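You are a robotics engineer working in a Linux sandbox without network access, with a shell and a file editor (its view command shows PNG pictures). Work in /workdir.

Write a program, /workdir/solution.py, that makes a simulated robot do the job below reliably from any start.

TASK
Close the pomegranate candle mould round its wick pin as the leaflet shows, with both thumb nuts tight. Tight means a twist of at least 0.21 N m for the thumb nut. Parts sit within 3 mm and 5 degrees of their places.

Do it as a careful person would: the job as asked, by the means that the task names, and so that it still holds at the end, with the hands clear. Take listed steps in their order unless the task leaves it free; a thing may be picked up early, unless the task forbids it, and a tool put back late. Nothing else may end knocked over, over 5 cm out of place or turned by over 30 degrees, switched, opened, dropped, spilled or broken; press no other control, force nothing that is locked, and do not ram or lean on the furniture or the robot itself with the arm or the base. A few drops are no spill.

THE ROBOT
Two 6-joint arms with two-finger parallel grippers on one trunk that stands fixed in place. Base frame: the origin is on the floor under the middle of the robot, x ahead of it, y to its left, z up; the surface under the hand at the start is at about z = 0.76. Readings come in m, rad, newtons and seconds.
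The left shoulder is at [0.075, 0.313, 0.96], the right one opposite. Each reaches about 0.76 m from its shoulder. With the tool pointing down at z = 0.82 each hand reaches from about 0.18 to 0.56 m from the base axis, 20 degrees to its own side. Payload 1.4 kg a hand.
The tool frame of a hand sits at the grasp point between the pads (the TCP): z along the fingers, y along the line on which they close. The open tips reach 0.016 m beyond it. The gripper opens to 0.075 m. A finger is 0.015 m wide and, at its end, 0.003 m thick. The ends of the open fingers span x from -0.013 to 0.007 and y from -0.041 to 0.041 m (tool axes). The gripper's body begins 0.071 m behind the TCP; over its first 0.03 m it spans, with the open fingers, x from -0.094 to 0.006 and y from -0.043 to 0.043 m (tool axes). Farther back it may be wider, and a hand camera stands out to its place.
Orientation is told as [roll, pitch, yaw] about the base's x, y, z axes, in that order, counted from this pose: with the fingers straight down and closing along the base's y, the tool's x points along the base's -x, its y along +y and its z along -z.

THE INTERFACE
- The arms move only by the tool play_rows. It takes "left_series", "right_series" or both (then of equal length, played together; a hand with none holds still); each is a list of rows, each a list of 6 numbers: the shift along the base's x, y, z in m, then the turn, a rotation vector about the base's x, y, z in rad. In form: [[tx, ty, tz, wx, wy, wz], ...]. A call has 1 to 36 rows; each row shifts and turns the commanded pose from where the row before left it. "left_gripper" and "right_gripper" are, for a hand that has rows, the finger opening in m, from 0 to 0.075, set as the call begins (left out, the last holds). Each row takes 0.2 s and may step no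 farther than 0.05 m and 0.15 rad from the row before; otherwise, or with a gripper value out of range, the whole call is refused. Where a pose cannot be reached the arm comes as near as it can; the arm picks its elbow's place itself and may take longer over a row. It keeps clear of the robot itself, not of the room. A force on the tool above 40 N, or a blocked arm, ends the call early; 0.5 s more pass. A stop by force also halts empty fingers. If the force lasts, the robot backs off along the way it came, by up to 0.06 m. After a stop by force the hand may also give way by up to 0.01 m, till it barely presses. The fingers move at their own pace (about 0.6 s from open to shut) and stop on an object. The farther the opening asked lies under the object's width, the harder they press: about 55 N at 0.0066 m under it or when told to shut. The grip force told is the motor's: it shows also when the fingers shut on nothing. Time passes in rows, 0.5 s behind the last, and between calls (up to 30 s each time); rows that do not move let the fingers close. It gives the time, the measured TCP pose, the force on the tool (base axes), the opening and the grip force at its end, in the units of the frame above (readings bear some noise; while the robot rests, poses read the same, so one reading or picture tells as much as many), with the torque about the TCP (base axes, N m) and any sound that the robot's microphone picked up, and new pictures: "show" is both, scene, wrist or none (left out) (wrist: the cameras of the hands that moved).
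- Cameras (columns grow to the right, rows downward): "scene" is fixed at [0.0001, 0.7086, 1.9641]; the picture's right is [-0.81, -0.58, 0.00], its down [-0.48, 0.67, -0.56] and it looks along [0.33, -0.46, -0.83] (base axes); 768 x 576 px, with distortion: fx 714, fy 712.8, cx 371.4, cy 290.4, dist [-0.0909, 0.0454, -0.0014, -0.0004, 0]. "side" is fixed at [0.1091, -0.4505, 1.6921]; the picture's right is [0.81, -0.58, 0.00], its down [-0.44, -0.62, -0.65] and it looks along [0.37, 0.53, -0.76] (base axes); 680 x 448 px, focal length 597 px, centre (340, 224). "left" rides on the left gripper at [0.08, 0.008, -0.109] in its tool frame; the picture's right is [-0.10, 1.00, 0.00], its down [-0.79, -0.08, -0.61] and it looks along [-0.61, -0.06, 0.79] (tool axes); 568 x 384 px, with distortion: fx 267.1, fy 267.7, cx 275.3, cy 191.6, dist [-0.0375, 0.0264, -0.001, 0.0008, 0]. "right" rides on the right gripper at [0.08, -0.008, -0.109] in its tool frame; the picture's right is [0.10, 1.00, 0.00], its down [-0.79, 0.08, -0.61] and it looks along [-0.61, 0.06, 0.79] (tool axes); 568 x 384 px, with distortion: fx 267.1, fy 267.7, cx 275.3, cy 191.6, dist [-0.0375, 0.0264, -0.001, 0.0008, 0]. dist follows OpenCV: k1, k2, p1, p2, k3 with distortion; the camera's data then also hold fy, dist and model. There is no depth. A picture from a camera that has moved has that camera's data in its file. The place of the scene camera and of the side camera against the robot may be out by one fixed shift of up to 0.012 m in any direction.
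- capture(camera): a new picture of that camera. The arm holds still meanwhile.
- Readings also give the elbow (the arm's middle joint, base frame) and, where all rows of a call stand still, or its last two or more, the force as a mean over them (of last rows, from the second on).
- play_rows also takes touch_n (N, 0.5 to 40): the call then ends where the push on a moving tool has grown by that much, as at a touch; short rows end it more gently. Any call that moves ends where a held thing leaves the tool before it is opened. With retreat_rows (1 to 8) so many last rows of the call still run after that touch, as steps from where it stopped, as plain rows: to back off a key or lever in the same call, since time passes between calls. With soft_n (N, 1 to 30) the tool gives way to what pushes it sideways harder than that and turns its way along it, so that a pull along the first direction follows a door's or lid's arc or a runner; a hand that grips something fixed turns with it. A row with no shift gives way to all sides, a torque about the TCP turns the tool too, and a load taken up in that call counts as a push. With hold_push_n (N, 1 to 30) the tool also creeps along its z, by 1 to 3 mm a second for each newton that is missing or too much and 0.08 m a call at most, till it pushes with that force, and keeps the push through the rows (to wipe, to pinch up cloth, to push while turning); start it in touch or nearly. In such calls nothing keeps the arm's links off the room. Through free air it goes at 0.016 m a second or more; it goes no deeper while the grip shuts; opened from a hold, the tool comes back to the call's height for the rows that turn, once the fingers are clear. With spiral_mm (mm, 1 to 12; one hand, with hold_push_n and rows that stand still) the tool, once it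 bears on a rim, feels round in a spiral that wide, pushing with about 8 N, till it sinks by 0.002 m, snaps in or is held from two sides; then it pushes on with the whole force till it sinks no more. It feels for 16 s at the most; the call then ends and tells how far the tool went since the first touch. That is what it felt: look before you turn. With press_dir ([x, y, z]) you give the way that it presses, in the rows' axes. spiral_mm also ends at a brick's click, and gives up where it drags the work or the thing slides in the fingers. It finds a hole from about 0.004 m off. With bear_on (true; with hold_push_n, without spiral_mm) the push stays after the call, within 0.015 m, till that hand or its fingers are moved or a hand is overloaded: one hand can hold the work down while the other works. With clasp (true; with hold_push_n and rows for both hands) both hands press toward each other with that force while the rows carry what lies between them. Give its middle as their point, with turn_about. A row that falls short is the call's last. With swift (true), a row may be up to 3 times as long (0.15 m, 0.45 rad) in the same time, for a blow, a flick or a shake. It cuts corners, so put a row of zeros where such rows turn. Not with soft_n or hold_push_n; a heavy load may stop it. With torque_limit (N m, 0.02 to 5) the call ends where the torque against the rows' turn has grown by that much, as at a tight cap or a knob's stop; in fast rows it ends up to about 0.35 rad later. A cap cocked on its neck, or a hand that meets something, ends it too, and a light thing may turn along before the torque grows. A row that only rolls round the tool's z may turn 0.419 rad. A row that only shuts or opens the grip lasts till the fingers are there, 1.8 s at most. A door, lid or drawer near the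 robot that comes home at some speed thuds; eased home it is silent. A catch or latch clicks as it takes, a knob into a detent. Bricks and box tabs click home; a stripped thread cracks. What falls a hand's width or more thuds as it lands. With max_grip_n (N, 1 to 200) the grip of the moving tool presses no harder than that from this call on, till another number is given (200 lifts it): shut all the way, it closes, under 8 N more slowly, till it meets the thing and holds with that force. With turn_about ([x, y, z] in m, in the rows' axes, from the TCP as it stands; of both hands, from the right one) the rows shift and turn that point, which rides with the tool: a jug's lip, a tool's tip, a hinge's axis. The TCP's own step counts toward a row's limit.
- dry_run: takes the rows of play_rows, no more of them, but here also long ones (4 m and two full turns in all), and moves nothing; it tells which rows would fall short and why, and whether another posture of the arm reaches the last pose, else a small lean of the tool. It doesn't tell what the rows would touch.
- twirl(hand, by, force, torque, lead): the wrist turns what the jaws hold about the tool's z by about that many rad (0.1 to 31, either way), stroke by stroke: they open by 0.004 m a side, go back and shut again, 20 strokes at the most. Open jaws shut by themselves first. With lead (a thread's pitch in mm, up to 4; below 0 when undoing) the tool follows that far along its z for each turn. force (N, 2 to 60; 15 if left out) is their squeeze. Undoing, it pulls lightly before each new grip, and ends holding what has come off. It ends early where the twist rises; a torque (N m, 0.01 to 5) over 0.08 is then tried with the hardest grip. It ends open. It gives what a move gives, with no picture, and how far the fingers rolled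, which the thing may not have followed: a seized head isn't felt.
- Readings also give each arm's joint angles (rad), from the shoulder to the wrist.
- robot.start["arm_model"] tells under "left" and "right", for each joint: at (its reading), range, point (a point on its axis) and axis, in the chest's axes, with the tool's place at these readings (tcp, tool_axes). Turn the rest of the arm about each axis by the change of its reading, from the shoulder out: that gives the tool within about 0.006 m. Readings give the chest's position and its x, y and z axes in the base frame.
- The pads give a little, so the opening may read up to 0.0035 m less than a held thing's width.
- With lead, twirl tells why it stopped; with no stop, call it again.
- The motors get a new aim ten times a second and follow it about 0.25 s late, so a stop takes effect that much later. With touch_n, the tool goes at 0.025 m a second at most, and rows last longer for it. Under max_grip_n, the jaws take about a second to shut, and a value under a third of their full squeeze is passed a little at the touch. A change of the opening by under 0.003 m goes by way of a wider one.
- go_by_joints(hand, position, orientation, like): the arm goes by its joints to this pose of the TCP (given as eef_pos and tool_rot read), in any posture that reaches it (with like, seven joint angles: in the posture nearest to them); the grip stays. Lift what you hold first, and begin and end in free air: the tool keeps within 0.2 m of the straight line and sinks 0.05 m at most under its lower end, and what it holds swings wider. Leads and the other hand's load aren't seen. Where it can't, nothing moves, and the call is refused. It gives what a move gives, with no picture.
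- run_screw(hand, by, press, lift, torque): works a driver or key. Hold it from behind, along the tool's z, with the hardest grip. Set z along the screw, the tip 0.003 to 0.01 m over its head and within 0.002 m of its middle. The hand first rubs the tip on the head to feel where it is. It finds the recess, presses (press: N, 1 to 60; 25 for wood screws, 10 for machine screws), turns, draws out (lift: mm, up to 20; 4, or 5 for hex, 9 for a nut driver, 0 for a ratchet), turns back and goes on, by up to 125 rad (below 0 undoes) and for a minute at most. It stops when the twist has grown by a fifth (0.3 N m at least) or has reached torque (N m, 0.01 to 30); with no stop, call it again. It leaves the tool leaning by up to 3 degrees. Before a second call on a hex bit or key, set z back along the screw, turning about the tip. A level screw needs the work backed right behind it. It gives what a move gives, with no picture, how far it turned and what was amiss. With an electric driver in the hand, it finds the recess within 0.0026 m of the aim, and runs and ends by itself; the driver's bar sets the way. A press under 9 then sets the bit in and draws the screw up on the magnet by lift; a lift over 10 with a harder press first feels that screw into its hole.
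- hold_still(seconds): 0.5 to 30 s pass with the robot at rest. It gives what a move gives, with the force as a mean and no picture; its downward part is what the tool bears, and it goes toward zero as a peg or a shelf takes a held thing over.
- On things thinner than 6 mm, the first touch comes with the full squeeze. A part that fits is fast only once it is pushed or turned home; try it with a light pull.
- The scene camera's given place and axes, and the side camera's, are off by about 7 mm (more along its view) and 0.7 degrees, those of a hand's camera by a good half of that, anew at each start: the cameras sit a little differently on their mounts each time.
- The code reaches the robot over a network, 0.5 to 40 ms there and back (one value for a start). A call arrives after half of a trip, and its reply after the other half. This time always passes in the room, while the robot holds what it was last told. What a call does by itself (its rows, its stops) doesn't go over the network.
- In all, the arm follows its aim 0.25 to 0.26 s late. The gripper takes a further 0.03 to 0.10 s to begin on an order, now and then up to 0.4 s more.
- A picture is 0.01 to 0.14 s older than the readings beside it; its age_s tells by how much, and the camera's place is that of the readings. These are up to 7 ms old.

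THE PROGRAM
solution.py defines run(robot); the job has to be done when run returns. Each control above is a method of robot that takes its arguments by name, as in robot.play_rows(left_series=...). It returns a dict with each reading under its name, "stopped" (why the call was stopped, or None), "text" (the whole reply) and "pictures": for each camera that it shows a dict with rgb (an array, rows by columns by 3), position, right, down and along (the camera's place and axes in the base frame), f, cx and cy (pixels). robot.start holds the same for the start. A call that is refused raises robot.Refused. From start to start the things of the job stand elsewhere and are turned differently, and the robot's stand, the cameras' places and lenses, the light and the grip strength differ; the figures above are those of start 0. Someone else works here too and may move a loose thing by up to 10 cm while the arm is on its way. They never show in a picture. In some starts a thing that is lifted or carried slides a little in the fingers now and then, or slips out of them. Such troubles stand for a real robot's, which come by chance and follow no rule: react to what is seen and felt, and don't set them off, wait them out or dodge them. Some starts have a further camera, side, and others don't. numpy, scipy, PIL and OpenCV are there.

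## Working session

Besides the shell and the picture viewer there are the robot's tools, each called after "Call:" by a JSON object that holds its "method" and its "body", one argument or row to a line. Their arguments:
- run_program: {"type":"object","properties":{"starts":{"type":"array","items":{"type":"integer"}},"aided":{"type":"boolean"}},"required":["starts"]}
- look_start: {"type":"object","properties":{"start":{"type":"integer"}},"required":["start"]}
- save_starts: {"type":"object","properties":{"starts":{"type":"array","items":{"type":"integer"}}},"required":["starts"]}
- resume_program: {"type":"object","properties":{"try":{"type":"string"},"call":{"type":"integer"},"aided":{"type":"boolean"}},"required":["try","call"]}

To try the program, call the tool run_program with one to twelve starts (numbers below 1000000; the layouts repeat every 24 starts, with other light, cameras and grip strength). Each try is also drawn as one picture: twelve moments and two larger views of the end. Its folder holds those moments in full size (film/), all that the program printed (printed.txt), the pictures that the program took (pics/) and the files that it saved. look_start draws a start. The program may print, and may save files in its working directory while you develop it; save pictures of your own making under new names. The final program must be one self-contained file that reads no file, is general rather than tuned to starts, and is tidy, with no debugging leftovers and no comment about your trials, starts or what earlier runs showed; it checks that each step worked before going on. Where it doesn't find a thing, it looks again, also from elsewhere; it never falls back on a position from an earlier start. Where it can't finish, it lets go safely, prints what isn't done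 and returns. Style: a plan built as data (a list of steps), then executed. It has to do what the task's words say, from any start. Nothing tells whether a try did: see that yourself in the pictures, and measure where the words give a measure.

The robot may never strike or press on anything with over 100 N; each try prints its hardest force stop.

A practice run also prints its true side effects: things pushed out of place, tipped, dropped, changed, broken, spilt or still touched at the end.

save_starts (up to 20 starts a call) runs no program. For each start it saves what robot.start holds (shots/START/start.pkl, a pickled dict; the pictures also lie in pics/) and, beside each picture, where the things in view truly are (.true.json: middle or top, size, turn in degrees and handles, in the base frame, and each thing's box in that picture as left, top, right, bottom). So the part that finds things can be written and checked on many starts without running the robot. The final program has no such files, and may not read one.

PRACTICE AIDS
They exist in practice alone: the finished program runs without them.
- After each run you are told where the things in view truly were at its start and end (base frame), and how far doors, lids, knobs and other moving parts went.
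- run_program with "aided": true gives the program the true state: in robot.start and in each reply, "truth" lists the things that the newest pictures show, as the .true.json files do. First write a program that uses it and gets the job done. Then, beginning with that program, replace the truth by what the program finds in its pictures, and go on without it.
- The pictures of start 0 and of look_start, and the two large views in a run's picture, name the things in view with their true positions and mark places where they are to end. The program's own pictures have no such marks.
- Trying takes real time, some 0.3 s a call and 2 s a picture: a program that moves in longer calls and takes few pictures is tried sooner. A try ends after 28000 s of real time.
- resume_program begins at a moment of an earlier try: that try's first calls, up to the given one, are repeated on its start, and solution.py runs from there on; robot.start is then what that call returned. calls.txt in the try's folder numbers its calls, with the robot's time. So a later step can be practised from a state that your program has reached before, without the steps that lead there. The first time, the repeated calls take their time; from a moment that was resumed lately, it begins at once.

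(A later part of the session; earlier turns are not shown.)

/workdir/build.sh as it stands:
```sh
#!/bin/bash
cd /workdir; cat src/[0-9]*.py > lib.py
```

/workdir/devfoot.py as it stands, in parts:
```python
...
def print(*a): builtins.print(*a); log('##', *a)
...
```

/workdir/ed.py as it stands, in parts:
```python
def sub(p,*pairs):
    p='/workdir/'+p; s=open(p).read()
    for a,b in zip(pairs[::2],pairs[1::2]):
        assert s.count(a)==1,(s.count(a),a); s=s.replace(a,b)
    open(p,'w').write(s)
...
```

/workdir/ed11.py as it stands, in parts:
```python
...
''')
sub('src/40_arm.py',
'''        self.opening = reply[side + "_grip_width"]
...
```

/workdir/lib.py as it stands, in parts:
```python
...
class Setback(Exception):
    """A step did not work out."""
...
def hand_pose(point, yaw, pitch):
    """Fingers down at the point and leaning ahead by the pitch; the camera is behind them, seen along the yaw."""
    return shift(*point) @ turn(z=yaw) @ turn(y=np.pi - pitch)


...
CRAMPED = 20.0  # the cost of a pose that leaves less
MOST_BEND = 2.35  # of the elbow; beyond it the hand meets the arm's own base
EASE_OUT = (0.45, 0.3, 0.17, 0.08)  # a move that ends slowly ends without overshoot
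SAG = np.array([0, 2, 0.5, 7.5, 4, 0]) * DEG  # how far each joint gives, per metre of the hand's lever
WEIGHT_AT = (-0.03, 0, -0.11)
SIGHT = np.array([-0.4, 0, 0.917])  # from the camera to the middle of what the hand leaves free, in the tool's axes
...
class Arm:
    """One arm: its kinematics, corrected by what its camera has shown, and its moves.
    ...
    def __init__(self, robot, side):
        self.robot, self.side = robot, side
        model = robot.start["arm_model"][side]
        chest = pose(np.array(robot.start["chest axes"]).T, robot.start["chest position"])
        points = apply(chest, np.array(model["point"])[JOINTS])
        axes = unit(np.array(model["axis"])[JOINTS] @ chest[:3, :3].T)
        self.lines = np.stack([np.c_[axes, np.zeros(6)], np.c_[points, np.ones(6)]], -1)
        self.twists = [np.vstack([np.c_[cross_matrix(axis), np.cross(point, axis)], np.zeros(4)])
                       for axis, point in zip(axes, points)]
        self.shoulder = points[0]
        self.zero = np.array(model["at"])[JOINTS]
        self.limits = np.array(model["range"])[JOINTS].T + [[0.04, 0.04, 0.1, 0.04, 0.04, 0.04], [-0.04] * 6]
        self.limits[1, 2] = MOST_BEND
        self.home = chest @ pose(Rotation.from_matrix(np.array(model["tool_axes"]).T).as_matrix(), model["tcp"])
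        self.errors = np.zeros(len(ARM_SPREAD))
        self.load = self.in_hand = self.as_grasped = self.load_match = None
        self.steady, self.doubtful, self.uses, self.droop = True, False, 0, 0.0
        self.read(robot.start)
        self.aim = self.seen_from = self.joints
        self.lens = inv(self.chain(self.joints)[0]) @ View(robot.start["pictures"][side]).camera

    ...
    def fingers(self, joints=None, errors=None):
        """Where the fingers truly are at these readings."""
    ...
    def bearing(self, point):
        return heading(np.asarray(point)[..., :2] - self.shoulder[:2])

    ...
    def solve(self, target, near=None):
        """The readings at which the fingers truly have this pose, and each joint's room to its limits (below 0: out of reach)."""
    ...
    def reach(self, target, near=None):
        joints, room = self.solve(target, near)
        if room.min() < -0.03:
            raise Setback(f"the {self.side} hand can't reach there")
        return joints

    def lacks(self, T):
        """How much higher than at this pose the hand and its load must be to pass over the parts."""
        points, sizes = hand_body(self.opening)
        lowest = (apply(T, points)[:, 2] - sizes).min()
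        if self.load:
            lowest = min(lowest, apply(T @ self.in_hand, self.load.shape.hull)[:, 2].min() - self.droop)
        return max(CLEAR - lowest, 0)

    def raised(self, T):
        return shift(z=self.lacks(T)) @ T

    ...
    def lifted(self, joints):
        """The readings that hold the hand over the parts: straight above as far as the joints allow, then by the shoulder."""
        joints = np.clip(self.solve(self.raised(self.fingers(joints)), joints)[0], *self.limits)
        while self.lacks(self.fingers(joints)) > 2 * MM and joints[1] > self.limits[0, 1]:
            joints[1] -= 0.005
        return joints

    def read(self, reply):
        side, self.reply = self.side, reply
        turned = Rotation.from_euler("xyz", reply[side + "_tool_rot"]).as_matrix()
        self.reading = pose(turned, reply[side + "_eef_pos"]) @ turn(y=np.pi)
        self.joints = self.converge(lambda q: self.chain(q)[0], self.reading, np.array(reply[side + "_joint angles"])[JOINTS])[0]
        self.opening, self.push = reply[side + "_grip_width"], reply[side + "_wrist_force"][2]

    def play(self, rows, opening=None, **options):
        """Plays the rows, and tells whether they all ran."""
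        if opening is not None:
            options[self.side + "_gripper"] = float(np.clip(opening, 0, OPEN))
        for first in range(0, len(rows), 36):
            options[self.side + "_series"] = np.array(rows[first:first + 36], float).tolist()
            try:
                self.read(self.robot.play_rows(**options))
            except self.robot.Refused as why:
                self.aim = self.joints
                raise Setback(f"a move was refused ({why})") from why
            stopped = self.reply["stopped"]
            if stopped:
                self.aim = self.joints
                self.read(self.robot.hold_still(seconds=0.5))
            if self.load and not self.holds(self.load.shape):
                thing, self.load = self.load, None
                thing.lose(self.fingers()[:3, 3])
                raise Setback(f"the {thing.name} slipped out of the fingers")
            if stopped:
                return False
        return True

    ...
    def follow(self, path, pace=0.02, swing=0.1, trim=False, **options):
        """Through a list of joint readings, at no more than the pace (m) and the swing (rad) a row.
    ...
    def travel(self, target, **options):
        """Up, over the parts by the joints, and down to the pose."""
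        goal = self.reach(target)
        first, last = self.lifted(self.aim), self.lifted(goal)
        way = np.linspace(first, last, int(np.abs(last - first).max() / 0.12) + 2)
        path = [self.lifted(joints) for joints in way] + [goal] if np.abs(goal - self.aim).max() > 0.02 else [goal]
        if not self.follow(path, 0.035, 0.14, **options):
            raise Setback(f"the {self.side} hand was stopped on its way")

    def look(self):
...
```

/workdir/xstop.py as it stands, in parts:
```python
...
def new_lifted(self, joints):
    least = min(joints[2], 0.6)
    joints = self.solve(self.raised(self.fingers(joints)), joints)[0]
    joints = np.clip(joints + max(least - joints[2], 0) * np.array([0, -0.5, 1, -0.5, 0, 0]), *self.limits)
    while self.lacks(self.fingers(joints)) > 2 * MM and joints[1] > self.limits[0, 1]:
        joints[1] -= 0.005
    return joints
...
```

```bash
cd /workdir && for r in 040 041 042 043 044 047 048; do for f in runs/${r}_*/log.txt; do [ -f $f ] && echo "$f $(head -1 $f | cut -c1-30) $(tail -1 $f | cut -c1-90)"; done; done | tail -40; ls -l --time-style=full-iso runs/049_*/printed.txt runs/046_*/printed.txt 2>/dev/null | awk '{print $7, $9}' | cut -c1-8,19-
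```

```text
runs/040_start280/log.txt [0] wall 03:08:58 [454] ## 03:25:33 calls 454 pics 108 real 996s (moves 822, pics 90)
runs/040_start288/log.txt [0] wall 03:09:42 [347] ## 03:23:08 calls 347 pics 77 real 806s (moves 659, pics 68)
runs/040_start289/log.txt [0] wall 03:08:22 [317] ## 03:22:02 calls 317 pics 69 real 820s (moves 674, pics 60)
runs/040_start290/log.txt [0] wall 03:08:23 [438] ## 03:24:43 calls 438 pics 98 real 981s (moves 818, pics 82)
runs/040_start291/log.txt [0] wall 03:08:23 [276] ## 03:19:58 calls 276 pics 62 real 695s (moves 572, pics 54)
runs/040_start292/log.txt [0] wall 03:08:20 [420] ## 03:24:58 calls 420 pics 89 real 999s (moves 845, pics 73)
runs/040_start293/log.txt [0] wall 03:09:40 [275] ## 03:20:07 calls 275 pics 62 real 627s (moves 521, pics 52)
runs/040_start294/log.txt [0] wall 03:09:38 [443] ## 03:26:29 calls 443 pics 94 real 1011s (moves 846, pics 80)
runs/040_start295/log.txt [0] wall 03:09:00 [487] ## 03:25:46 calls 487 pics 113 real 1006s (moves 822, pics 98)
runs/040_start296/log.txt [0] wall 03:09:40 [276] ## 03:20:23 calls 276 pics 62 real 643s (moves 529, pics 55)
runs/040_start297/log.txt [0] wall 03:08:59 [376] ## 03:23:17 calls 376 pics 89 real 858s (moves 693, pics 77)
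runs/040_start298/log.txt [0] wall 03:08:59 [332] ## 03:21:46 calls 332 pics 73 real 767s (moves 634, pics 64)
runs/041_start16/log.txt [0] wall 03:42:17 [331] ## 03:53:03 calls 331 pics 75 real 646s (moves 523, pics 53)
runs/041_start256/log.txt [0] wall 03:42:17 [426] ## 03:54:54 calls 426 pics 98 real 758s (moves 608, pics 75)
runs/041_start280/log.txt [0] wall 03:42:49 [347] ## 03:53:27 calls 347 pics 79 real 638s (moves 513, pics 57)
runs/041_start290/log.txt [0] wall 03:42:17 [484] ## 03:58:53 calls 484 pics 101 real 997s (moves 828, pics 72)
runs/041_start292/log.txt [0] wall 03:42:17 [434] ## 03:55:42 calls 434 pics 93 real 806s (moves 663, pics 66)
runs/041_start294/log.txt [0] wall 03:42:48 [445] ## 03:56:26 calls 445 pics 95 real 818s (moves 664, pics 69)
runs/041_start328/log.txt [0] wall 03:42:51 [347] ## 03:53:40 calls 347 pics 79 real 649s (moves 520, pics 55)
runs/041_start352/log.txt [0] wall 03:42:50 [295] ## 03:52:10 calls 295 pics 67 real 560s (moves 447, pics 48)
runs/043_start408/log.txt [0] wall 04:46:36 [304] ## 04:53:12 calls 304 pics 76 real 396s (moves 296, pics 47)
runs/047_start1/log.txt [0] wall 05:11:36 [246] ## 05:19:36 calls 246 pics 68 real 480s (moves 365, pics 55)
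runs/047_start3/log.txt [0] wall 05:10:46 [382] ## 05:24:12 calls 382 pics 96 real 806s (moves 652, pics 80)
runs/047_start4/log.txt [0] wall 05:10:49 [604] ## 05:30:44 calls 604 pics 160 real 1195s (moves 951, pics 127)
runs/047_start408/log.txt [0] wall 05:10:46 [433] ## 05:26:20 calls 433 pics 114 real 934s (moves 740, pics 97)
runs/047_start6/log.txt [0] wall 05:11:32 [546] ## 05:28:59 calls 546 pics 147 real 1047s (moves 813, pics 124)
runs/047_start9/log.txt [0] wall 05:10:46 [327] ## 05:22:39 calls 327 pics 94 real 714s (moves 561, pics 76)
runs/048_start1/log.txt [0] wall 05:39:35 [669] ## 05:56:53 calls 669 pics 144 real 1038s (moves 838, pics 91)
runs/048_start2/log.txt [0] wall 05:39:35 [912] ## 06:05:09 calls 912 pics 210 real 1534s (moves 1238, pics 138)
runs/048_start4/log.txt [0] wall 05:40:03 [1489] ## 06:19:43 calls 1489 pics 395 real 2380s (moves 1774, pics 257)
runs/048_start408/log.txt [0] wall 05:39:33 [566] ## 05:54:28 calls 566 pics 148 real 895s (moves 652, pics 96)
runs/048_start6/log.txt [0] wall 05:40:07 [919] ## 06:06:01 calls 919 pics 283 real 1554s (moves 1073, pics 194)
runs/048_start9/log.txt [0] wall 05:39:32 [535] ## 05:54:05 calls 535 pics 162 real 874s (moves 591, pics 106)
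05:05:08 runs/046_start408/printed.txt
06:52:38 runs/049_start412/printed.txt
06:50:43 runs/049_start413/printed.txt
06:55:17 runs/049_start414/printed.txt
06:53:55 runs/049_start415/printed.txt
06:50:30 runs/049_start416/printed.txt
06:53:16 runs/049_start417/printed.txt
06:53:25 runs/049_start418/printed.txt
06:54:26 runs/049_start419/printed.txt
06:54:01 runs/049_start420/printed.txt
06:57:36 runs/049_start421/printed.txt
06:51:55 runs/049_start422/printed.txt
06:51:42 runs/049_start423/printed.txt
```

```bash
cd /workdir && cat > ed17.py <<'EOF'
from ed import *
P = 'src/40_arm.py'
sub(P, '''MOST_BEND = 2.35  # of the elbow; beyond it the hand meets the arm's own base
''', '''MOST_BEND = 2.35  # of the elbow; beyond it the hand meets the arm's own base
LEAST_BEND, DRAW_IN = 0.6, np.array([0, -0.5, 1, -0.5, 0, 0])  # of the elbow on the way, and how the joints give it more
NEAR_ENOUGH = 0.025  # to the end of a way that the arm can't quite finish
''')
sub(P, '''        self.steady, self.doubtful, self.uses, self.droop = True, False, 0, 0.0
''', '''        self.steady, self.stopped, self.doubtful, self.uses, self.droop = True, None, False, 0, 0.0
''')
sub(P, '''        joints = np.clip(self.solve(self.raised(self.fingers(joints)), joints)[0], *self.limits)
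        while''', '''        joints = self.solve(self.raised(self.fingers(joints)), joints)[0]
        joints = np.clip(joints + max(LEAST_BEND - joints[2], 0) * DRAW_IN, *self.limits)
        while''')
sub(P, '''        """Plays the rows, and tells whether they all ran."""''',
       '''        """Plays the rows, and tells whether they all ran: a stop ends them, and so does a row that is out of reach."""''')
sub(P, '''            stopped = self.reply["stopped"]
            if stopped:
                self.aim = self.joints
''', '''            self.stopped = self.reply["stopped"]
            cut_short = self.stopped or f"{self.side} hand out of reach" in self.reply["text"]
            if cut_short:
                self.aim = self.joints
''')
sub(P, '''            if stopped:
                return False
''', '''            if cut_short:
                return False
''')
sub(P, '''        if not self.follow(path, 0.035, 0.14, **options):
            raise Setback(f"the {self.side} hand was stopped on its way")
''', '''        if self.follow(path, 0.035, 0.14, **options):
            return
        if self.stopped:
            raise Setback(f"the {self.side} hand was stopped on its way")
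        if norm(self.fingers()[:3, 3] - target[:3, 3]) > NEAR_ENOUGH:
            raise Setback(f"the {self.side} hand fell short on its way")
''')
EOF
PYTHONPATH=. python3 ed17.py && sh build.sh && diff src_v11/40_arm.py src/40_arm.py; grep -n "HOLDER" src/20_shapes.py | head; ls shots | head -3
cat > t9.py <<'EOF'
import pickle, importlib.util, numpy as np, glob
def load(p):
    s = importlib.util.spec_from_file_location(p[:-3], p); m = importlib.util.module_from_spec(s); s.loader.exec_module(m); return m
new, old = load('lib.py'), load('final_v11.py')
class R: start = pickle.load(open(sorted(glob.glob('shots/*/start.pkl'))[0], 'rb'))
np.set_printoptions(precision=2, suppress=True, linewidth=200)
rng = np.random.default_rng(0)
for side in ('left', 'right'):
    a, b = new.Arm(R, side), old.Arm(R, side); print(a.limits)
    rows = []
    for _ in range(900):
        p = np.r_[rng.uniform(.27, .72), rng.uniform(-.1, .45) * (1 if side == 'left' else -1), rng.uniform(.77, .86)]
        T = new.hand_pose(p, a.bearing(p) + rng.uniform(-.8, .8), rng.uniform(0, .9))
        q, room = a.solve(T)
        if room.min() < 0: continue
        n, o = a.lifted(q.copy()), b.lifted(q.copy())
        rows.append([q[2], o[2], n[2], a.lacks(a.fingers(n)) * 1e3, np.linalg.norm((a.fingers(n) - a.fingers(o))[:3, 3]) * 1e3,
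                     np.linalg.norm(a.fingers(n)[:2, 3] - p[:2]) * 1e3, np.linalg.norm(a.fingers(o)[:2, 3] - p[:2]) * 1e3])
    r = np.array(rows); ch = r[:, 4] > .1
    print(side, len(r), 'changed', ch.sum(), 'max lack', r[:, 3].max().round(1), 'least elbow new/old', r[:, 2].min().round(2), r[:, 1].min().round(2))
    print(' start elbow of changed, max', r[ch, 0].max().round(2), 'sideways mm new (med,max)', np.median(r[ch, 5]).round(), r[ch, 5].max().round(), 'old', np.median(r[ch, 6]).round(), r[ch, 6].max().round())
EOF
python3 t9.py; awk 'length>130' lib.py | wc -l
```

```text
11a12,13
> LEAST_BEND, DRAW_IN = 0.6, np.array([0, -0.5, 1, -0.5, 0, 0])  # of the elbow on the way, and how the joints give it more
> NEAR_ENOUGH = 0.025  # to the end of a way that the arm can't quite finish
44c46
<         self.steady, self.doubtful, self.uses, self.droop = True, False, 0, 0.0
---
>         self.steady, self.stopped, self.doubtful, self.uses, self.droop = True, None, False, 0, 0.0
131c133,134
<         joints = np.clip(self.solve(self.raised(self.fingers(joints)), joints)[0], *self.limits)
---
>         joints = self.solve(self.raised(self.fingers(joints)), joints)[0]
>         joints = np.clip(joints + max(LEAST_BEND - joints[2], 0) * DRAW_IN, *self.limits)
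144c147
<         """Plays the rows, and tells whether they all ran."""
---
>         """Plays the rows, and tells whether they all ran: a stop ends them, and so does a row that is out of reach."""
154,155c157,159
<             stopped = self.reply["stopped"]
<             if stopped:
---
>             self.stopped = self.reply["stopped"]
>             cut_short = self.stopped or f"{self.side} hand out of reach" in self.reply["text"]
>             if cut_short:
162c166
<             if stopped:
---
>             if cut_short:
221c225,227
<         if not self.follow(path, 0.035, 0.14, **options):
---
>         if self.follow(path, 0.035, 0.14, **options):
>             return
>         if self.stopped:
222a229,230
>         if norm(self.fingers()[:3, 3] - target[:3, 3]) > NEAR_ENOUGH:
>             raise Setback(f"the {self.side} hand fell short on its way")
9:NUT_TOP, HOLDER_TOP, PIN_LENGTH = 18.0, 22.0, 85.0
82:    return [rim(16, 16, HOLDER_TOP, 2, 10), rim(16, 16, 0, 2, 8, eye), ring(0, HOLDER_TOP, 2.8, 12, eye, -0.6)]
180:HOLDER = Shape("pin holder", holder_edges,
181:               hull=corners(16, 16, HOLDER_TOP), boxes=(box(16, 16, HOLDER_TOP),), colour="yellow", lies=((0, 90),))
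0
1
10
[[-2.54 -1.5   0.13 -1.5   0.07 -2.02]
 [ 2.98  2.02  2.35  1.5   3.07  2.02]]
left 557 changed 46 max lack 2.0 least elbow new/old 0.6 0.13
 start elbow of changed, max 0.95 sideways mm new (med,max) 12.0 60.0 old 6.0 49.0
[[-2.54 -1.5   0.13 -1.5   0.07 -2.02]
 [ 2.98  2.02  2.35  1.5   3.07  2.02]]
right 531 changed 43 max lack 2.0 least elbow new/old 0.6 0.13
 start elbow of changed, max 0.95 sideways mm new (med,max) 13.0 58.0 old 5.0 52.0
0
```

```bash
cd /workdir && sh build.sh && cp lib.py solution.py && cp lib.py final_v12.py && rm -rf src_v12 && cp -r src src_v12 && python3 -c "import ast;ast.parse(open('solution.py').read())" && md5sum solution.py && grep -n "truth\|open(\|pickle\|imwrite" solution.py
```

```text
e8e49f4deff82df0e0c0476ee807fedd  solution.py
```

Call:
{"method": "run_program", "body": {
  "starts": [424,425,426,427,428,429,430,431,432,433,434,435]
}}

```text
start 424: the program ran to its end; ended at 1382 s after 754 calls; force stops 0; side effects: none; picture: runs/057_start424/film.png
truly, at the start (base frame, m): mould clamp plate middle [0.445, 0.031, 0.803], turned -108.0 degrees; lower mould half middle [0.44, 0.33, 0.786], turned 139.0 degrees; wick pin middle [0.558, 0.258, 0.816], turned -90.0 degrees; upper mould half middle [0.385, -0.173, 0.783], turned 158.0 degrees; thumb nut middle [0.615, -0.065, 0.769], turned 23.0 degrees; thumb nut middle [0.557, -0.286, 0.778], turned -76.0 degrees; lower mould board middle [0.497, 0.258, 0.775], turned -90.0 degrees; sponge middle [0.225, -0.63, 0.776]; upper mould board middle [0.519, -0.251, 0.764], turned -92.0 degrees; craft stick middle [0.483, 0.474, 0.761], turned -92.0 degrees; craft stick middle [0.47, 0.485, 0.761], turned -92.0 degrees; craft stick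 middle [0.512, 0.469, 0.761], turned -88.0 degrees; trivet middle [0.45, -0.71, 0.769], turned -85.0 degrees; craft stick middle [0.497, 0.491, 0.761], turned -90.0 degrees; steel wax pitcher middle [0.613, -0.526, 0.808], turned 60.0 degrees; candle snuffer middle [0.257, -0.77, 0.775], turned 174.0 degrees
truly, at the end (base frame, m): mould clamp plate middle [0.446, 0.031, 0.803], turned -108.0 degrees; lower mould half middle [0.447, 0.031, 0.791], turned -109.0 degrees; wick pin middle [0.449, 0.031, 0.818], turned -117.0 degrees; upper mould half middle [0.447, 0.032, 0.823], turned -108.0 degrees; thumb nut middle [0.461, 0.075, 0.847], turned -20.0 degrees; thumb nut middle [0.432, -0.012, 0.847], turned 146.0 degrees; craft stick middle [0.47, 0.485, 0.761], turned -92.0 degrees; craft stick middle [0.483, 0.474, 0.761], turned -92.0 degrees; sponge middle [0.225, -0.63, 0.776]; craft stick middle [0.497, 0.491, 0.761], turned -90.0 degrees; craft stick middle [0.512, 0.469, 0.761], turned -88.0 degrees; craft stick middle [0.537, 0.497, 0.761], turned -81.0 degrees; lower mould board middle [0.497, 0.258, 0.775], turned -90.0 degrees; upper mould board middle [0.519, -0.251, 0.764], turned -92.0 degrees; craft stick middle [0.582, 0.465, 0.761], turned -66.0 degrees; steel wax pitcher middle [0.613, -0.526, 0.808], turned 60.0 degrees
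truly, parts that move: kitchen scale tare button slides from 0 (shut) to 2 (open) mm: -0 at the start, -0 to -0 on the way, -0 at the end; left hot plate heat dial turns from 210 (shut) to 0 (open) degrees: 210 at the start, 210 to 210 on the way, 210 at the end
The wick pin stands within 2.8 degrees of upright.
The thumb nut holds against 0.40 N m.
The thumb nut holds against 0.42 N m.
The thumb nut holds against 0.50 N m.
The wick pin stands within 2.7 degrees of upright.
The mould is closed and both thumb nuts are tight.

start 425: the program ran to its end; ended at 1988 s after 1168 calls; force stops 0; side effects: none; picture: runs/057_start425/film.png
truly, at the start (base frame, m): mould clamp plate middle [0.447, 0.038, 0.803], turned -117.0 degrees; lower mould half middle [0.459, 0.37, 0.786], turned 7.0 degrees; wick pin middle [0.527, 0.327, 0.816], turned -86.0 degrees; upper mould half middle [0.49, -0.281, 0.784], turned -152.0 degrees; thumb nut middle [0.563, -0.183, 0.778], turned 18.0 degrees; thumb nut middle [0.624, -0.094, 0.778], turned 22.0 degrees; sponge middle [0.225, -0.58, 0.776]; lower mould board middle [0.467, 0.322, 0.775], turned -86.0 degrees; trivet middle [0.45, -0.66, 0.769], turned -85.0 degrees; candle snuffer middle [0.257, -0.72, 0.775], turned 174.0 degrees; steel wax pitcher middle [0.613, -0.476, 0.808], turned 60.0 degrees; upper mould board middle [0.522, -0.187, 0.764], turned -84.0 degrees
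truly, at the end (base frame, m): mould clamp plate middle [0.447, 0.038, 0.803], turned -117.0 degrees; lower mould half middle [0.447, 0.038, 0.791], turned -117.0 degrees; wick pin middle [0.448, 0.038, 0.818], turned -31.0 degrees; upper mould half middle [0.448, 0.039, 0.823], turned -117.0 degrees; thumb nut middle [0.427, -0.003, 0.847], turned -95.0 degrees; thumb nut middle [0.468, 0.079, 0.847], turned -80.0 degrees; sponge middle [0.225, -0.58, 0.776]; lower mould board middle [0.467, 0.322, 0.775], turned -86.0 degrees; craft stick middle [0.47, 0.535, 0.761], turned -92.0 degrees; craft stick middle [0.483, 0.524, 0.761], turned -92.0 degrees; craft stick middle [0.497, 0.541, 0.761], turned -90.0 degrees; craft stick middle [0.512, 0.519, 0.761], turned -88.0 degrees; craft stick middle [0.537, 0.547, 0.761], turned -81.0 degrees; trivet middle [0.45, -0.66, 0.769], turned -85.0 degrees; candle snuffer middle [0.257, -0.72, 0.775], turned 174.0 degrees; craft stick middle [0.582, 0.515, 0.761], turned -66.0 degrees
truly, parts that move: left hot plate heat dial turns from 210 (shut) to 0 (open) degrees: 210 at the start, 210 to 210 on the way, 210 at the end
To stand the wick pin in the lower half: the wick pin doesn't go into its place.
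To stand the wick pin in the lower half: the wick pin doesn't go into its place.
To stand the wick pin in the lower half: the wick pin doesn't go into its place.
To stand the wick pin in the lower half: the wick pin doesn't go into its place.
The wick pin stands within 2.0 degrees of upright.
The thumb nut holds against 0.41 N m.
The thumb nut holds against 0.43 N m.
The thumb nut holds against 0.41 N m.
The wick pin stands within 2.1 degrees of upright.
The mould is closed and both thumb nuts are tight.

start 426: the program ran to its end; ended at 1282 s after 690 calls; force stops 0; side effects: none; picture: runs/057_start426/film.png
truly, at the start (base frame, m): mould clamp plate middle [0.449, 0.112, 0.803], turned -69.0 degrees; lower mould half middle [0.376, 0.402, 0.786], turned -173.0 degrees; wick pin middle [0.529, 0.354, 0.816], turned -86.0 degrees; upper mould half middle [0.406, -0.087, 0.784], turned -105.0 degrees; thumb nut middle [0.633, -0.215, 0.778], turned 129.0 degrees; thumb nut middle [0.649, -0.133, 0.778], turned 19.0 degrees; sponge middle [0.225, -0.53, 0.776]; trivet middle [0.45, -0.61, 0.769], turned -85.0 degrees; candle snuffer middle [0.257, -0.67, 0.775], turned 174.0 degrees; craft stick middle [0.47, 0.585, 0.761], turned -92.0 degrees; craft stick middle [0.483, 0.574, 0.761], turned -92.0 degrees; lower mould board middle [0.469, 0.349, 0.775], turned -86.0 degrees; craft stick middle [0.497, 0.591, 0.761], turned -90.0 degrees; craft stick middle [0.512, 0.569, 0.761], turned -88.0 degrees; steel wax pitcher middle [0.613, -0.426, 0.808], turned 60.0 degrees; craft stick middle [0.537, 0.597, 0.761], turned -81.0 degrees
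truly, at the end (base frame, m): mould clamp plate middle [0.449, 0.112, 0.803], turned -69.0 degrees; lower mould half middle [0.449, 0.112, 0.791], turned 111.0 degrees; wick pin middle [0.448, 0.114, 0.818], turned -135.0 degrees; upper mould half middle [0.449, 0.112, 0.823], turned -69.0 degrees; thumb nut middle [0.465, 0.069, 0.847], turned 32.0 degrees; thumb nut middle [0.432, 0.155, 0.847], turned -75.0 degrees; sponge middle [0.225, -0.53, 0.776]; lower mould board middle [0.469, 0.349, 0.775], turned -86.0 degrees; trivet middle [0.45, -0.61, 0.769], turned -85.0 degrees; craft stick middle [0.47, 0.585, 0.761], turned -92.0 degrees; craft stick middle [0.483, 0.574, 0.761], turned -92.0 degrees; candle snuffer middle [0.257, -0.67, 0.775], turned 174.0 degrees; craft stick middle [0.512, 0.569, 0.761], turned -88.0 degrees; craft stick middle [0.497, 0.591, 0.761], turned -90.0 degrees; craft stick middle [0.537, 0.597, 0.761], turned -81.0 degrees; steel wax pitcher middle [0.613, -0.426, 0.808], turned 60.0 degrees
truly, parts that move: left hot plate heat dial turns from 210 (shut) to 0 (open) degrees: 210 at the start, 210 to 210 on the way, 210 at the end; right hot plate heat dial turns from 210 (shut) to 0 (open) degrees: 210 at the start, 210 to 210 on the way, 210 at the end
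The wick pin stands within 1.8 degrees of upright.
The thumb nut holds against 0.40 N m.
The thumb nut holds against 0.46 N m.
The thumb nut holds against 0.45 N m.
The wick pin stands within 2.5 degrees of upright.
The mould is closed and both thumb nuts are tight.

start 427: the program ran to its end; ended at 1192 s after 621 calls; force stops 0; side effects: none; picture: runs/057_start427/film.png
truly, at the start (base frame, m): mould clamp plate middle [0.457, 0.02, 0.803], turned -84.0 degrees; lower mould half middle [0.417, 0.198, 0.786], turned 30.0 degrees; wick pin middle [0.595, 0.258, 0.816], turned -92.0 degrees; upper mould half middle [0.482, -0.179, 0.784], turned -112.0 degrees; thumb nut middle [0.506, -0.275, 0.778], turned 102.0 degrees; thumb nut middle [0.585, -0.274, 0.778], turned -161.0 degrees; sponge middle [0.225, -0.63, 0.776]; lower mould board middle [0.534, 0.259, 0.775], turned -92.0 degrees; trivet middle [0.45, -0.71, 0.769], turned -85.0 degrees; candle snuffer middle [0.257, -0.77, 0.775], turned 174.0 degrees; upper mould board middle [0.507, -0.266, 0.764], turned -91.0 degrees; steel wax pitcher middle [0.613, -0.526, 0.808], turned 60.0 degrees; craft stick middle [0.483, 0.474, 0.761], turned -92.0 degrees; craft stick middle [0.47, 0.485, 0.761], turned -92.0 degrees
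truly, at the end (base frame, m): mould clamp plate middle [0.456, 0.02, 0.803], turned -84.0 degrees; lower mould half middle [0.457, 0.021, 0.791], turned -84.0 degrees; wick pin middle [0.456, 0.022, 0.818], turned -122.0 degrees; upper mould half middle [0.456, 0.021, 0.823], turned -84.0 degrees; thumb nut middle [0.461, -0.025, 0.847], turned -31.0 degrees; thumb nut middle [0.451, 0.066, 0.847], turned 89.0 degrees; sponge middle [0.225, -0.63, 0.776]; craft stick middle [0.47, 0.485, 0.761], turned -92.0 degrees; craft stick middle [0.483, 0.474, 0.761], turned -92.0 degrees; craft stick middle [0.497, 0.491, 0.761], turned -90.0 degrees; craft stick middle [0.512, 0.469, 0.761], turned -88.0 degrees; upper mould board middle [0.507, -0.266, 0.764], turned -91.0 degrees; craft stick middle [0.537, 0.497, 0.761], turned -81.0 degrees; lower mould board middle [0.534, 0.259, 0.775], turned -92.0 degrees; craft stick middle [0.582, 0.465, 0.761], turned -66.0 degrees; steel wax pitcher middle [0.613, -0.526, 0.808], turned 60.0 degrees
truly, parts that move: kitchen scale tare button slides from 0 (shut) to 2 (open) mm: -0 at the start, -0 to -0 on the way, -0 at the end; left hot plate heat dial turns from 210 (shut) to 0 (open) degrees: 210 at the start, 210 to 210 on the way, 210 at the end
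To get the right arm's bearings: the right camera doesn't show the plate clearly.
The wick pin stands within 2.6 degrees of upright.
The thumb nut holds against 0.42 N m.
The thumb nut holds against 0.42 N m.
The thumb nut holds against 0.42 N m.
The wick pin stands within 2.1 degrees of upright.
The mould is closed and both thumb nuts are tight.

start 428: the program ran to its end; ended at 1166 s after 600 calls; force stops 0; side effects: none; picture: runs/057_start428/film.png
truly, at the start (base frame, m): mould clamp plate middle [0.428, -0.078, 0.803], turned -102.0 degrees; lower mould half middle [0.539, 0.086, 0.786], turned 30.0 degrees; wick pin middle [0.568, 0.18, 0.815], turned -84.0 degrees; upper mould half middle [0.417, -0.301, 0.784], turned 78.0 degrees; thumb nut middle [0.627, -0.172, 0.769], turned 71.0 degrees; thumb nut middle [0.607, -0.313, 0.778], turned 100.0 degrees; craft stick middle [0.47, 0.385, 0.761], turned -92.0 degrees; craft stick middle [0.483, 0.374, 0.761], turned -92.0 degrees; craft stick middle [0.497, 0.391, 0.761], turned -90.0 degrees; craft stick middle [0.512, 0.369, 0.761], turned -88.0 degrees; kitchen scale middle [0.25, 0.73, 0.769], turned -90.0 degrees; craft stick middle [0.537, 0.397, 0.761], turned -81.0 degrees; wax pellet tub middle [0.445, 0.74, 0.815], turned -70.0 degrees; upper mould board middle [0.515, -0.364, 0.764], turned -77.0 degrees; craft stick middle [0.582, 0.365, 0.761], turned -66.0 degrees; lower mould board middle [0.508, 0.173, 0.775], turned -84.0 degrees
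truly, at the end (base frame, m): mould clamp plate middle [0.427, -0.078, 0.803], turned -102.0 degrees; lower mould half middle [0.428, -0.079, 0.791], turned 78.0 degrees; wick pin middle [0.43, -0.078, 0.818], turned -119.0 degrees; upper mould half middle [0.428, -0.078, 0.823], turned -102.0 degrees; thumb nut middle [0.418, -0.123, 0.847], turned -2.0 degrees; thumb nut middle [0.437, -0.033, 0.847], turned -10.0 degrees; craft stick middle [0.47, 0.385, 0.761], turned -92.0 degrees; upper mould board middle [0.515, -0.364, 0.764], turned -77.0 degrees; craft stick middle [0.497, 0.391, 0.761], turned -90.0 degrees; craft stick middle [0.512, 0.369, 0.761], turned -88.0 degrees; craft stick middle [0.537, 0.397, 0.761], turned -81.0 degrees; kitchen scale middle [0.25, 0.73, 0.769], turned -90.0 degrees; sponge middle [0.225, -0.73, 0.776]; craft stick middle [0.582, 0.365, 0.761], turned -66.0 degrees; wax pellet tub middle [0.445, 0.74, 0.815], turned -70.0 degrees; lower mould board middle [0.508, 0.173, 0.775], turned -84.0 degrees
truly, parts that move: left hot plate heat dial turns from 210 (shut) to 0 (open) degrees: 210 at the start, 210 to 210 on the way, 210 at the end; kitchen scale tare button slides from 0 (shut) to 2 (open) mm: -0 at the start, -0 to -0 on the way, -0 at the end
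The wick pin stands within 1.8 degrees of upright.
The thumb nut holds against 0.41 N m.
The thumb nut holds against 0.43 N m.
The thumb nut holds against 0.44 N m.
The wick pin stands within 2.6 degrees of upright.
The mould is closed and both thumb nuts are tight.

start 429: the program ran to its end; ended at 1395 s after 776 calls; force stops 0; side effects: none; picture: runs/057_start429/film.png
truly, at the start (base frame, m): mould clamp plate middle [0.456, 0.106, 0.803], turned -90.0 degrees; lower mould half middle [0.435, 0.383, 0.786], turned -157.0 degrees; wick pin middle [0.59, 0.326, 0.816], turned -93.0 degrees; upper mould half middle [0.431, -0.275, 0.784], turned 133.0 degrees; thumb nut middle [0.533, -0.233, 0.778], turned 50.0 degrees; thumb nut middle [0.636, 0.016, 0.769], turned -166.0 degrees; upper mould board middle [0.521, -0.207, 0.764], turned -84.0 degrees; lower mould board middle [0.529, 0.328, 0.775], turned -93.0 degrees
truly, at the end (base frame, m): mould clamp plate middle [0.456, 0.106, 0.803], turned -91.0 degrees; lower mould half middle [0.457, 0.106, 0.791], turned 89.0 degrees; wick pin middle [0.458, 0.105, 0.818], turned -92.0 degrees; upper mould half middle [0.456, 0.107, 0.823], turned -90.0 degrees; thumb nut middle [0.456, 0.06, 0.847], turned -94.0 degrees; thumb nut middle [0.457, 0.152, 0.847], turned -178.0 degrees; sponge middle [0.225, -0.58, 0.776]; craft stick middle [0.47, 0.535, 0.761], turned -92.0 degrees; craft stick middle [0.482, 0.524, 0.761], turned -91.0 degrees; craft stick middle [0.497, 0.541, 0.761], turned -90.0 degrees; craft stick middle [0.512, 0.519, 0.761], turned -88.0 degrees; lower mould board middle [0.529, 0.328, 0.775], turned -93.0 degrees; craft stick middle [0.537, 0.547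, 0.761], turned -81.0 degrees; trivet middle [0.45, -0.66, 0.769], turned -85.0 degrees; candle snuffer middle [0.258, -0.72, 0.775], turned 174.0 degrees; steel wax pitcher middle [0.613, -0.476, 0.808], turned 60.0 degrees
truly, parts that move: left hot plate heat dial turns from 210 (shut) to 0 (open) degrees: 210 at the start, 210 to 210 on the way, 210 at the end
The wick pin stands within 1.7 degrees of upright.
To start the first thumb nut: the thumb nut slipped out of the fingers.
The thumb nut holds against 0.47 N m.
The thumb nut holds against 0.39 N m.
The thumb nut holds against 0.48 N m.
The wick pin stands within 1.9 degrees of upright.
The mould is closed and both thumb nuts are tight.

start 430: the program ran to its end; ended at 1241 s after 680 calls; force stops 0; side effects: none; picture: runs/057_start430/film.png
truly, at the start (base frame, m): mould clamp plate middle [0.454, -0.119, 0.803], turned -63.0 degrees; lower mould half middle [0.442, 0.226, 0.786], turned -161.0 degrees; wick pin middle [0.493, 0.161, 0.816], turned -85.0 degrees; upper mould half middle [0.449, -0.4, 0.784], turned -162.0 degrees; thumb nut middle [0.672, -0.212, 0.769], turned -121.0 degrees; thumb nut middle [0.599, -0.346, 0.778], turned -64.0 degrees; lower mould board middle [0.432, 0.155, 0.775], turned -85.0 degrees; sponge middle [0.225, -0.73, 0.776]; upper mould board middle [0.51, -0.34, 0.764], turned -90.0 degrees
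truly, at the end (base frame, m): mould clamp plate middle [0.454, -0.119, 0.803], turned -63.0 degrees; lower mould half middle [0.454, -0.119, 0.791], turned 116.0 degrees; wick pin middle [0.453, -0.12, 0.818], turned -55.0 degrees; upper mould half middle [0.454, -0.119, 0.823], turned -63.0 degrees; thumb nut middle [0.433, -0.077, 0.847], turned 98.0 degrees; thumb nut middle [0.474, -0.16, 0.847], turned 172.0 degrees; craft stick middle [0.47, 0.385, 0.761], turned -92.0 degrees; craft stick middle [0.483, 0.374, 0.761], turned -92.0 degrees; craft stick middle [0.497, 0.391, 0.761], turned -90.0 degrees; upper mould board middle [0.51, -0.34, 0.764], turned -90.0 degrees; craft stick middle [0.512, 0.369, 0.761], turned -88.0 degrees; craft stick middle [0.537, 0.397, 0.761], turned -81.0 degrees; kitchen scale middle [0.25, 0.73, 0.769], turned -90.0 degrees; lower mould board middle [0.432, 0.155, 0.775], turned -85.0 degrees; sponge middle [0.225, -0.73, 0.776]; craft stick middle [0.582, 0.365, 0.761], turned -66.0 degrees
truly, parts that move: left hot plate heat dial turns from 210 (shut) to 0 (open) degrees: 210 at the start, 210 to 210 on the way, 210 at the end; kitchen scale tare button slides from 0 (shut) to 2 (open) mm: -0 at the start, -0 to -0 on the way, -0 at the end
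The wick pin stands within 2.2 degrees of upright.
To start the first thumb nut: the thumb nut isn't where it was.
The thumb nut holds against 0.40 N m.
The thumb nut holds against 0.40 N m.
The thumb nut holds against 0.52 N m.
The wick pin stands within 1.5 degrees of upright.
The mould is closed and both thumb nuts are tight.

start 431: the program ran to its end; ended at 1267 s after 677 calls; force stops 0; side effects: none; picture: runs/057_start431/film.png
truly, at the start (base frame, m): mould clamp plate middle [0.432, 0.135, 0.803], turned -97.0 degrees; lower mould half middle [0.4, 0.322, 0.786], turned 68.0 degrees; wick pin middle [0.556, 0.351, 0.816], turned -94.0 degrees; upper mould half middle [0.488, -0.239, 0.784], turned 11.0 degrees; thumb nut middle [0.599, 0.042, 0.769], turned 44.0 degrees; thumb nut middle [0.63, -0.104, 0.778], turned -18.0 degrees; sponge middle [0.225, -0.53, 0.776]; lower mould board middle [0.495, 0.354, 0.775], turned -94.0 degrees; trivet middle [0.45, -0.61, 0.769], turned -85.0 degrees; candle snuffer middle [0.257, -0.67, 0.775], turned 174.0 degrees; steel wax pitcher middle [0.613, -0.426, 0.808], turned 60.0 degrees; upper mould board middle [0.515, -0.142, 0.764], turned -87.0 degrees; craft stick middle [0.483, 0.574, 0.761], turned -92.0 degrees; steel wax pitcher middle [0.599, -0.637, 0.808], turned 30.0 degrees; craft stick middle [0.47, 0.585, 0.761], turned -92.0 degrees; craft stick middle [0.512, 0.569, 0.761], turned -88.0 degrees
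truly, at the end (base frame, m): mould clamp plate middle [0.43, 0.136, 0.803], turned -98.0 degrees; lower mould half middle [0.43, 0.136, 0.791], turned -98.0 degrees; wick pin middle [0.429, 0.137, 0.818], turned -129.0 degrees; upper mould half middle [0.431, 0.136, 0.823], turned -98.0 degrees; thumb nut middle [0.424, 0.09, 0.847], turned -35.0 degrees; thumb nut middle [0.437, 0.181, 0.847], turned 90.0 degrees; sponge middle [0.225, -0.53, 0.776]; lower mould board middle [0.495, 0.354, 0.775], turned -94.0 degrees; candle snuffer middle [0.257, -0.67, 0.775], turned 174.0 degrees; trivet middle [0.45, -0.61, 0.769], turned -85.0 degrees; craft stick middle [0.47, 0.585, 0.761], turned -92.0 degrees; craft stick middle [0.483, 0.574, 0.761], turned -92.0 degrees; craft stick middle [0.512, 0.569, 0.761], turned -88.0 degrees; craft stick middle [0.497, 0.591, 0.761], turned -90.0 degrees; craft stick middle [0.537, 0.597, 0.761], turned -81.0 degrees; steel wax pitcher middle [0.613, -0.426, 0.808], turned 60.0 degrees
truly, parts that move: left hot plate heat dial turns from 210 (shut) to 0 (open) degrees: 210 at the start, 210 to 210 on the way, 210 at the end
The wick pin stands within 1.0 degrees of upright.
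The thumb nut holds against 0.46 N m.
The thumb nut holds against 0.41 N m.
The thumb nut holds against 0.41 N m.
The wick pin stands within 1.8 degrees of upright.
The mould is closed and both thumb nuts are tight.

start 432: the program ran to its end; ended at 1141 s after 586 calls; force stops 0; side effects: none; picture: runs/057_start432/film.png
truly, at the start (base frame, m): mould clamp plate middle [0.455, 0.072, 0.803], turned -72.0 degrees; lower mould half middle [0.559, 0.291, 0.786], turned 146.0 degrees; wick pin middle [0.55, 0.372, 0.816], turned -90.0 degrees; upper mould half middle [0.475, -0.09, 0.784], turned 172.0 degrees; thumb nut middle [0.561, -0.244, 0.778], turned -61.0 degrees; thumb nut middle [0.635, -0.217, 0.778], turned -33.0 degrees; sponge middle [0.225, -0.53, 0.776]; candle snuffer middle [0.258, -0.67, 0.775], turned 174.0 degrees; trivet middle [0.45, -0.61, 0.769], turned -85.0 degrees; craft stick middle [0.47, 0.585, 0.761], turned -92.0 degrees; craft stick middle [0.482, 0.574, 0.761], turned -91.0 degrees; craft stick middle [0.497, 0.591, 0.761], turned -90.0 degrees; lower mould board middle [0.489, 0.371, 0.775], turned -89.0 degrees; craft stick middle [0.512, 0.569, 0.761], turned -88.0 degrees; steel wax pitcher middle [0.613, -0.426, 0.808], turned 60.0 degrees; craft stick middle [0.537, 0.597, 0.761], turned -81.0 degrees
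truly, at the end (base frame, m): mould clamp plate middle [0.454, 0.072, 0.803], turned -72.0 degrees; lower mould half middle [0.454, 0.072, 0.791], turned 108.0 degrees; wick pin middle [0.454, 0.072, 0.818], turned -120.0 degrees; upper mould half middle [0.454, 0.073, 0.823], turned -72.0 degrees; thumb nut middle [0.469, 0.029, 0.847], turned 177.0 degrees; thumb nut middle [0.44, 0.116, 0.847], turned -122.0 degrees; sponge middle [0.225, -0.53, 0.776]; lower mould board middle [0.489, 0.371, 0.775], turned -89.0 degrees; trivet middle [0.45, -0.61, 0.769], turned -85.0 degrees; candle snuffer middle [0.258, -0.67, 0.775], turned 174.0 degrees; craft stick middle [0.47, 0.585, 0.761], turned -92.0 degrees; craft stick middle [0.482, 0.574, 0.761], turned -91.0 degrees; craft stick middle [0.512, 0.569, 0.761], turned -88.0 degrees; craft stick middle [0.497, 0.591, 0.761], turned -90.0 degrees; steel wax pitcher middle [0.613, -0.426, 0.808], turned 60.0 degrees; craft stick middle [0.537, 0.597, 0.761], turned -81.0 degrees
truly, parts that move: left hot plate heat dial turns from 210 (shut) to 0 (open) degrees: 210 at the start, 210 to 210 on the way, 210 at the end
The wick pin stands within 2.6 degrees of upright.
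The thumb nut holds against 0.42 N m.
The thumb nut holds against 0.39 N m.
The thumb nut holds against 0.44 N m.
The wick pin stands within 0.8 degrees of upright.
The mould is closed and both thumb nuts are tight.

start 433: the program ran to its end; ended at 1279 s after 684 calls; force stops 0; side effects: none; picture: runs/057_start433/film.png
truly, at the start (base frame, m): mould clamp plate middle [0.447, 0.057, 0.803], turned 179.0 degrees; lower mould half middle [0.437, 0.326, 0.786], turned 20.0 degrees; wick pin middle [0.543, 0.264, 0.816], turned -98.0 degrees; upper mould half middle [0.435, -0.146, 0.784], turned 59.0 degrees; thumb nut middle [0.649, -0.332, 0.769], turned -65.0 degrees; thumb nut middle [0.617, -0.204, 0.778], turned 155.0 degrees; sponge middle [0.225, -0.63, 0.776]; craft stick middle [0.47, 0.485, 0.761], turned -92.0 degrees; craft stick middle [0.483, 0.474, 0.761], turned -92.0 degrees; craft stick middle [0.497, 0.491, 0.761], turned -90.0 degrees; craft stick middle [0.512, 0.469, 0.761], turned -88.0 degrees; craft stick middle [0.537, 0.497, 0.761], turned -81.0 degrees; candle snuffer middle [0.257, -0.77, 0.775], turned 174.0 degrees; trivet middle [0.45, -0.71, 0.769], turned -85.0 degrees; lower mould board middle [0.483, 0.272, 0.775], turned -98.0 degrees; kitchen scale tare button middle [0.164, 0.775, 0.779], slid to -0.0 (shut 0.0, open 0.002)
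truly, at the end (base frame, m): mould clamp plate middle [0.447, 0.057, 0.803], turned 179.0 degrees; lower mould half middle [0.447, 0.057, 0.791], turned -1.0 degrees; wick pin middle [0.449, 0.058, 0.818], turned -119.0 degrees; upper mould half middle [0.447, 0.058, 0.823], turned 179.0 degrees; thumb nut middle [0.493, 0.057, 0.847], turned -154.0 degrees; thumb nut middle [0.401, 0.058, 0.847], turned 53.0 degrees; sponge middle [0.225, -0.63, 0.776]; craft stick middle [0.47, 0.485, 0.761], turned -92.0 degrees; craft stick middle [0.483, 0.474, 0.761], turned -92.0 degrees; craft stick middle [0.497, 0.491, 0.761], turned -90.0 degrees; craft stick middle [0.512, 0.469, 0.761], turned -88.0 degrees; lower mould board middle [0.483, 0.272, 0.775], turned -98.0 degrees; craft stick middle [0.537, 0.497, 0.761], turned -81.0 degrees; upper mould board middle [0.51, -0.24, 0.764], turned -90.0 degrees; craft stick middle [0.582, 0.465, 0.761], turned -66.0 degrees; trivet middle [0.45, -0.71, 0.769], turned -85.0 degrees
truly, parts that move: kitchen scale tare button slides from 0 (shut) to 2 (open) mm: -0 at the start, -0 to -0 on the way, -0 at the end; left hot plate heat dial turns from 210 (shut) to 0 (open) degrees: 210 at the start, 210 to 210 on the way, 210 at the end
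The wick pin stands within 2.2 degrees of upright.
The thumb nut holds against 0.43 N m.
The thumb nut holds against 0.43 N m.
The thumb nut holds against 0.48 N m.
The wick pin stands within 2.5 degrees of upright.
The mould is closed and both thumb nuts are tight.

start 434: the program ran to its end; ended at 1376 s after 747 calls; force stops 0; side effects: none; picture: runs/057_start434/film.png
truly, at the start (base frame, m): mould clamp plate middle [0.474, 0.041, 0.803], turned -82.0 degrees; lower mould half middle [0.381, 0.225, 0.786], turned 105.0 degrees; wick pin middle [0.533, 0.277, 0.816], turned -92.0 degrees; upper mould half middle [0.422, -0.22, 0.784], turned -155.0 degrees; thumb nut middle [0.644, -0.329, 0.778], turned -91.0 degrees; thumb nut middle [0.546, -0.103, 0.769], turned -114.0 degrees; lower mould board middle [0.472, 0.278, 0.775], turned -92.0 degrees; upper mould board middle [0.534, -0.267, 0.764], turned -91.0 degrees; craft stick middle [0.483, 0.474, 0.761], turned -92.0 degrees; craft stick middle [0.47, 0.485, 0.761], turned -92.0 degrees; craft stick middle [0.512, 0.469, 0.761], turned -88.0 degrees
truly, at the end (base frame, m): mould clamp plate middle [0.474, 0.042, 0.803], turned -82.0 degrees; lower mould half middle [0.474, 0.042, 0.791], turned 98.0 degrees; wick pin middle [0.472, 0.042, 0.818], turned -122.0 degrees; upper mould half middle [0.474, 0.042, 0.823], turned -82.0 degrees; thumb nut middle [0.468, 0.087, 0.847], turned -174.0 degrees; thumb nut middle [0.48, -0.004, 0.847], turned -174.0 degrees; craft stick middle [0.47, 0.485, 0.761], turned -92.0 degrees; sponge middle [0.225, -0.63, 0.776]; craft stick middle [0.483, 0.474, 0.761], turned -92.0 degrees; craft stick middle [0.497, 0.491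, 0.761], turned -90.0 degrees; craft stick middle [0.512, 0.469, 0.761], turned -88.0 degrees; lower mould board middle [0.472, 0.278, 0.775], turned -92.0 degrees; craft stick middle [0.537, 0.497, 0.761], turned -81.0 degrees; upper mould board middle [0.534, -0.267, 0.764], turned -91.0 degrees; craft stick middle [0.582, 0.465, 0.761], turned -66.0 degrees; steel wax pitcher middle [0.613, -0.526, 0.808], turned 60.0 degrees
truly, parts that move: left hot plate heat dial turns from 210 (shut) to 0 (open) degrees: 210 at the start, 210 to 210 on the way, 210 at the end; kitchen scale tare button slides from 0 (shut) to 2 (open) mm: -0 at the start, -0 to -0 on the way, -0 at the end
The wick pin stands within 2.1 degrees of upright.
To start the first thumb nut: the thumb nut slipped out of the fingers.
The thumb nut holds against 0.52 N m.
The thumb nut holds against 0.44 N m.
The thumb nut holds against 0.45 N m.
The wick pin stands within 1.6 degrees of upright.
The mould is closed and both thumb nuts are tight.

start 435: the program ran to its end; ended at 1252 s after 674 calls; force stops 0; side effects: none; picture: runs/057_start435/film.png
truly, at the start (base frame, m): mould clamp plate middle [0.455, 0.069, 0.803], turned -92.0 degrees; lower mould half middle [0.406, 0.265, 0.786], turned -16.0 degrees; wick pin middle [0.573, 0.321, 0.816], turned -77.0 degrees; upper mould half middle [0.482, -0.105, 0.784], turned -56.0 degrees; thumb nut middle [0.574, -0.287, 0.778], turned 34.0 degrees; thumb nut middle [0.507, -0.228, 0.778], turned -101.0 degrees; sponge middle [0.225, -0.58, 0.776]; craft stick middle [0.47, 0.535, 0.761], turned -92.0 degrees; craft stick middle [0.482, 0.524, 0.761], turned -91.0 degrees; trivet middle [0.45, -0.66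, 0.769], turned -85.0 degrees; candle snuffer middle [0.258, -0.72, 0.775], turned 174.0 degrees; craft stick middle [0.497, 0.541, 0.761], turned -90.0 degrees; craft stick middle [0.512, 0.519, 0.761], turned -88.0 degrees; steel wax pitcher middle [0.613, -0.476, 0.808], turned 60.0 degrees; craft stick middle [0.537, 0.547, 0.761], turned -81.0 degrees; upper mould board middle [0.513, -0.211, 0.764], turned -103.0 degrees
truly, at the end (base frame, m): mould clamp plate middle [0.456, 0.07, 0.803], turned -92.0 degrees; lower mould half middle [0.456, 0.07, 0.791], turned -92.0 degrees; wick pin middle [0.455, 0.07, 0.818], turned -115.0 degrees; upper mould half middle [0.456, 0.07, 0.823], turned -92.0 degrees; thumb nut middle [0.457, 0.115, 0.847], turned -92.0 degrees; thumb nut middle [0.454, 0.024, 0.847], turned 109.0 degrees; sponge middle [0.225, -0.58, 0.776]; craft stick middle [0.47, 0.535, 0.761], turned -92.0 degrees; craft stick middle [0.482, 0.524, 0.761], turned -91.0 degrees; craft stick middle [0.497, 0.541, 0.761], turned -90.0 degrees; craft stick middle [0.512, 0.519, 0.761], turned -88.0 degrees; lower mould board middle [0.514, 0.307, 0.775], turned -77.0 degrees; craft stick middle [0.537, 0.547, 0.761], turned -81.0 degrees; trivet middle [0.45, -0.66, 0.769], turned -85.0 degrees; candle snuffer middle [0.258, -0.72, 0.775], turned 174.0 degrees; upper mould board middle [0.513, -0.211, 0.764], turned -103.0 degrees
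truly, parts that move: left hot plate heat dial turns from 210 (shut) to 0 (open) degrees: 210 at the start, 210 to 210 on the way, 210 at the end
The wick pin stands within 2.3 degrees of upright.
The thumb nut holds against 0.40 N m.
The thumb nut holds against 0.41 N m.
The thumb nut holds against 0.48 N m.
The wick pin stands within 2.4 degrees of upright.
The mould is closed and both thumb nuts are tight.
```

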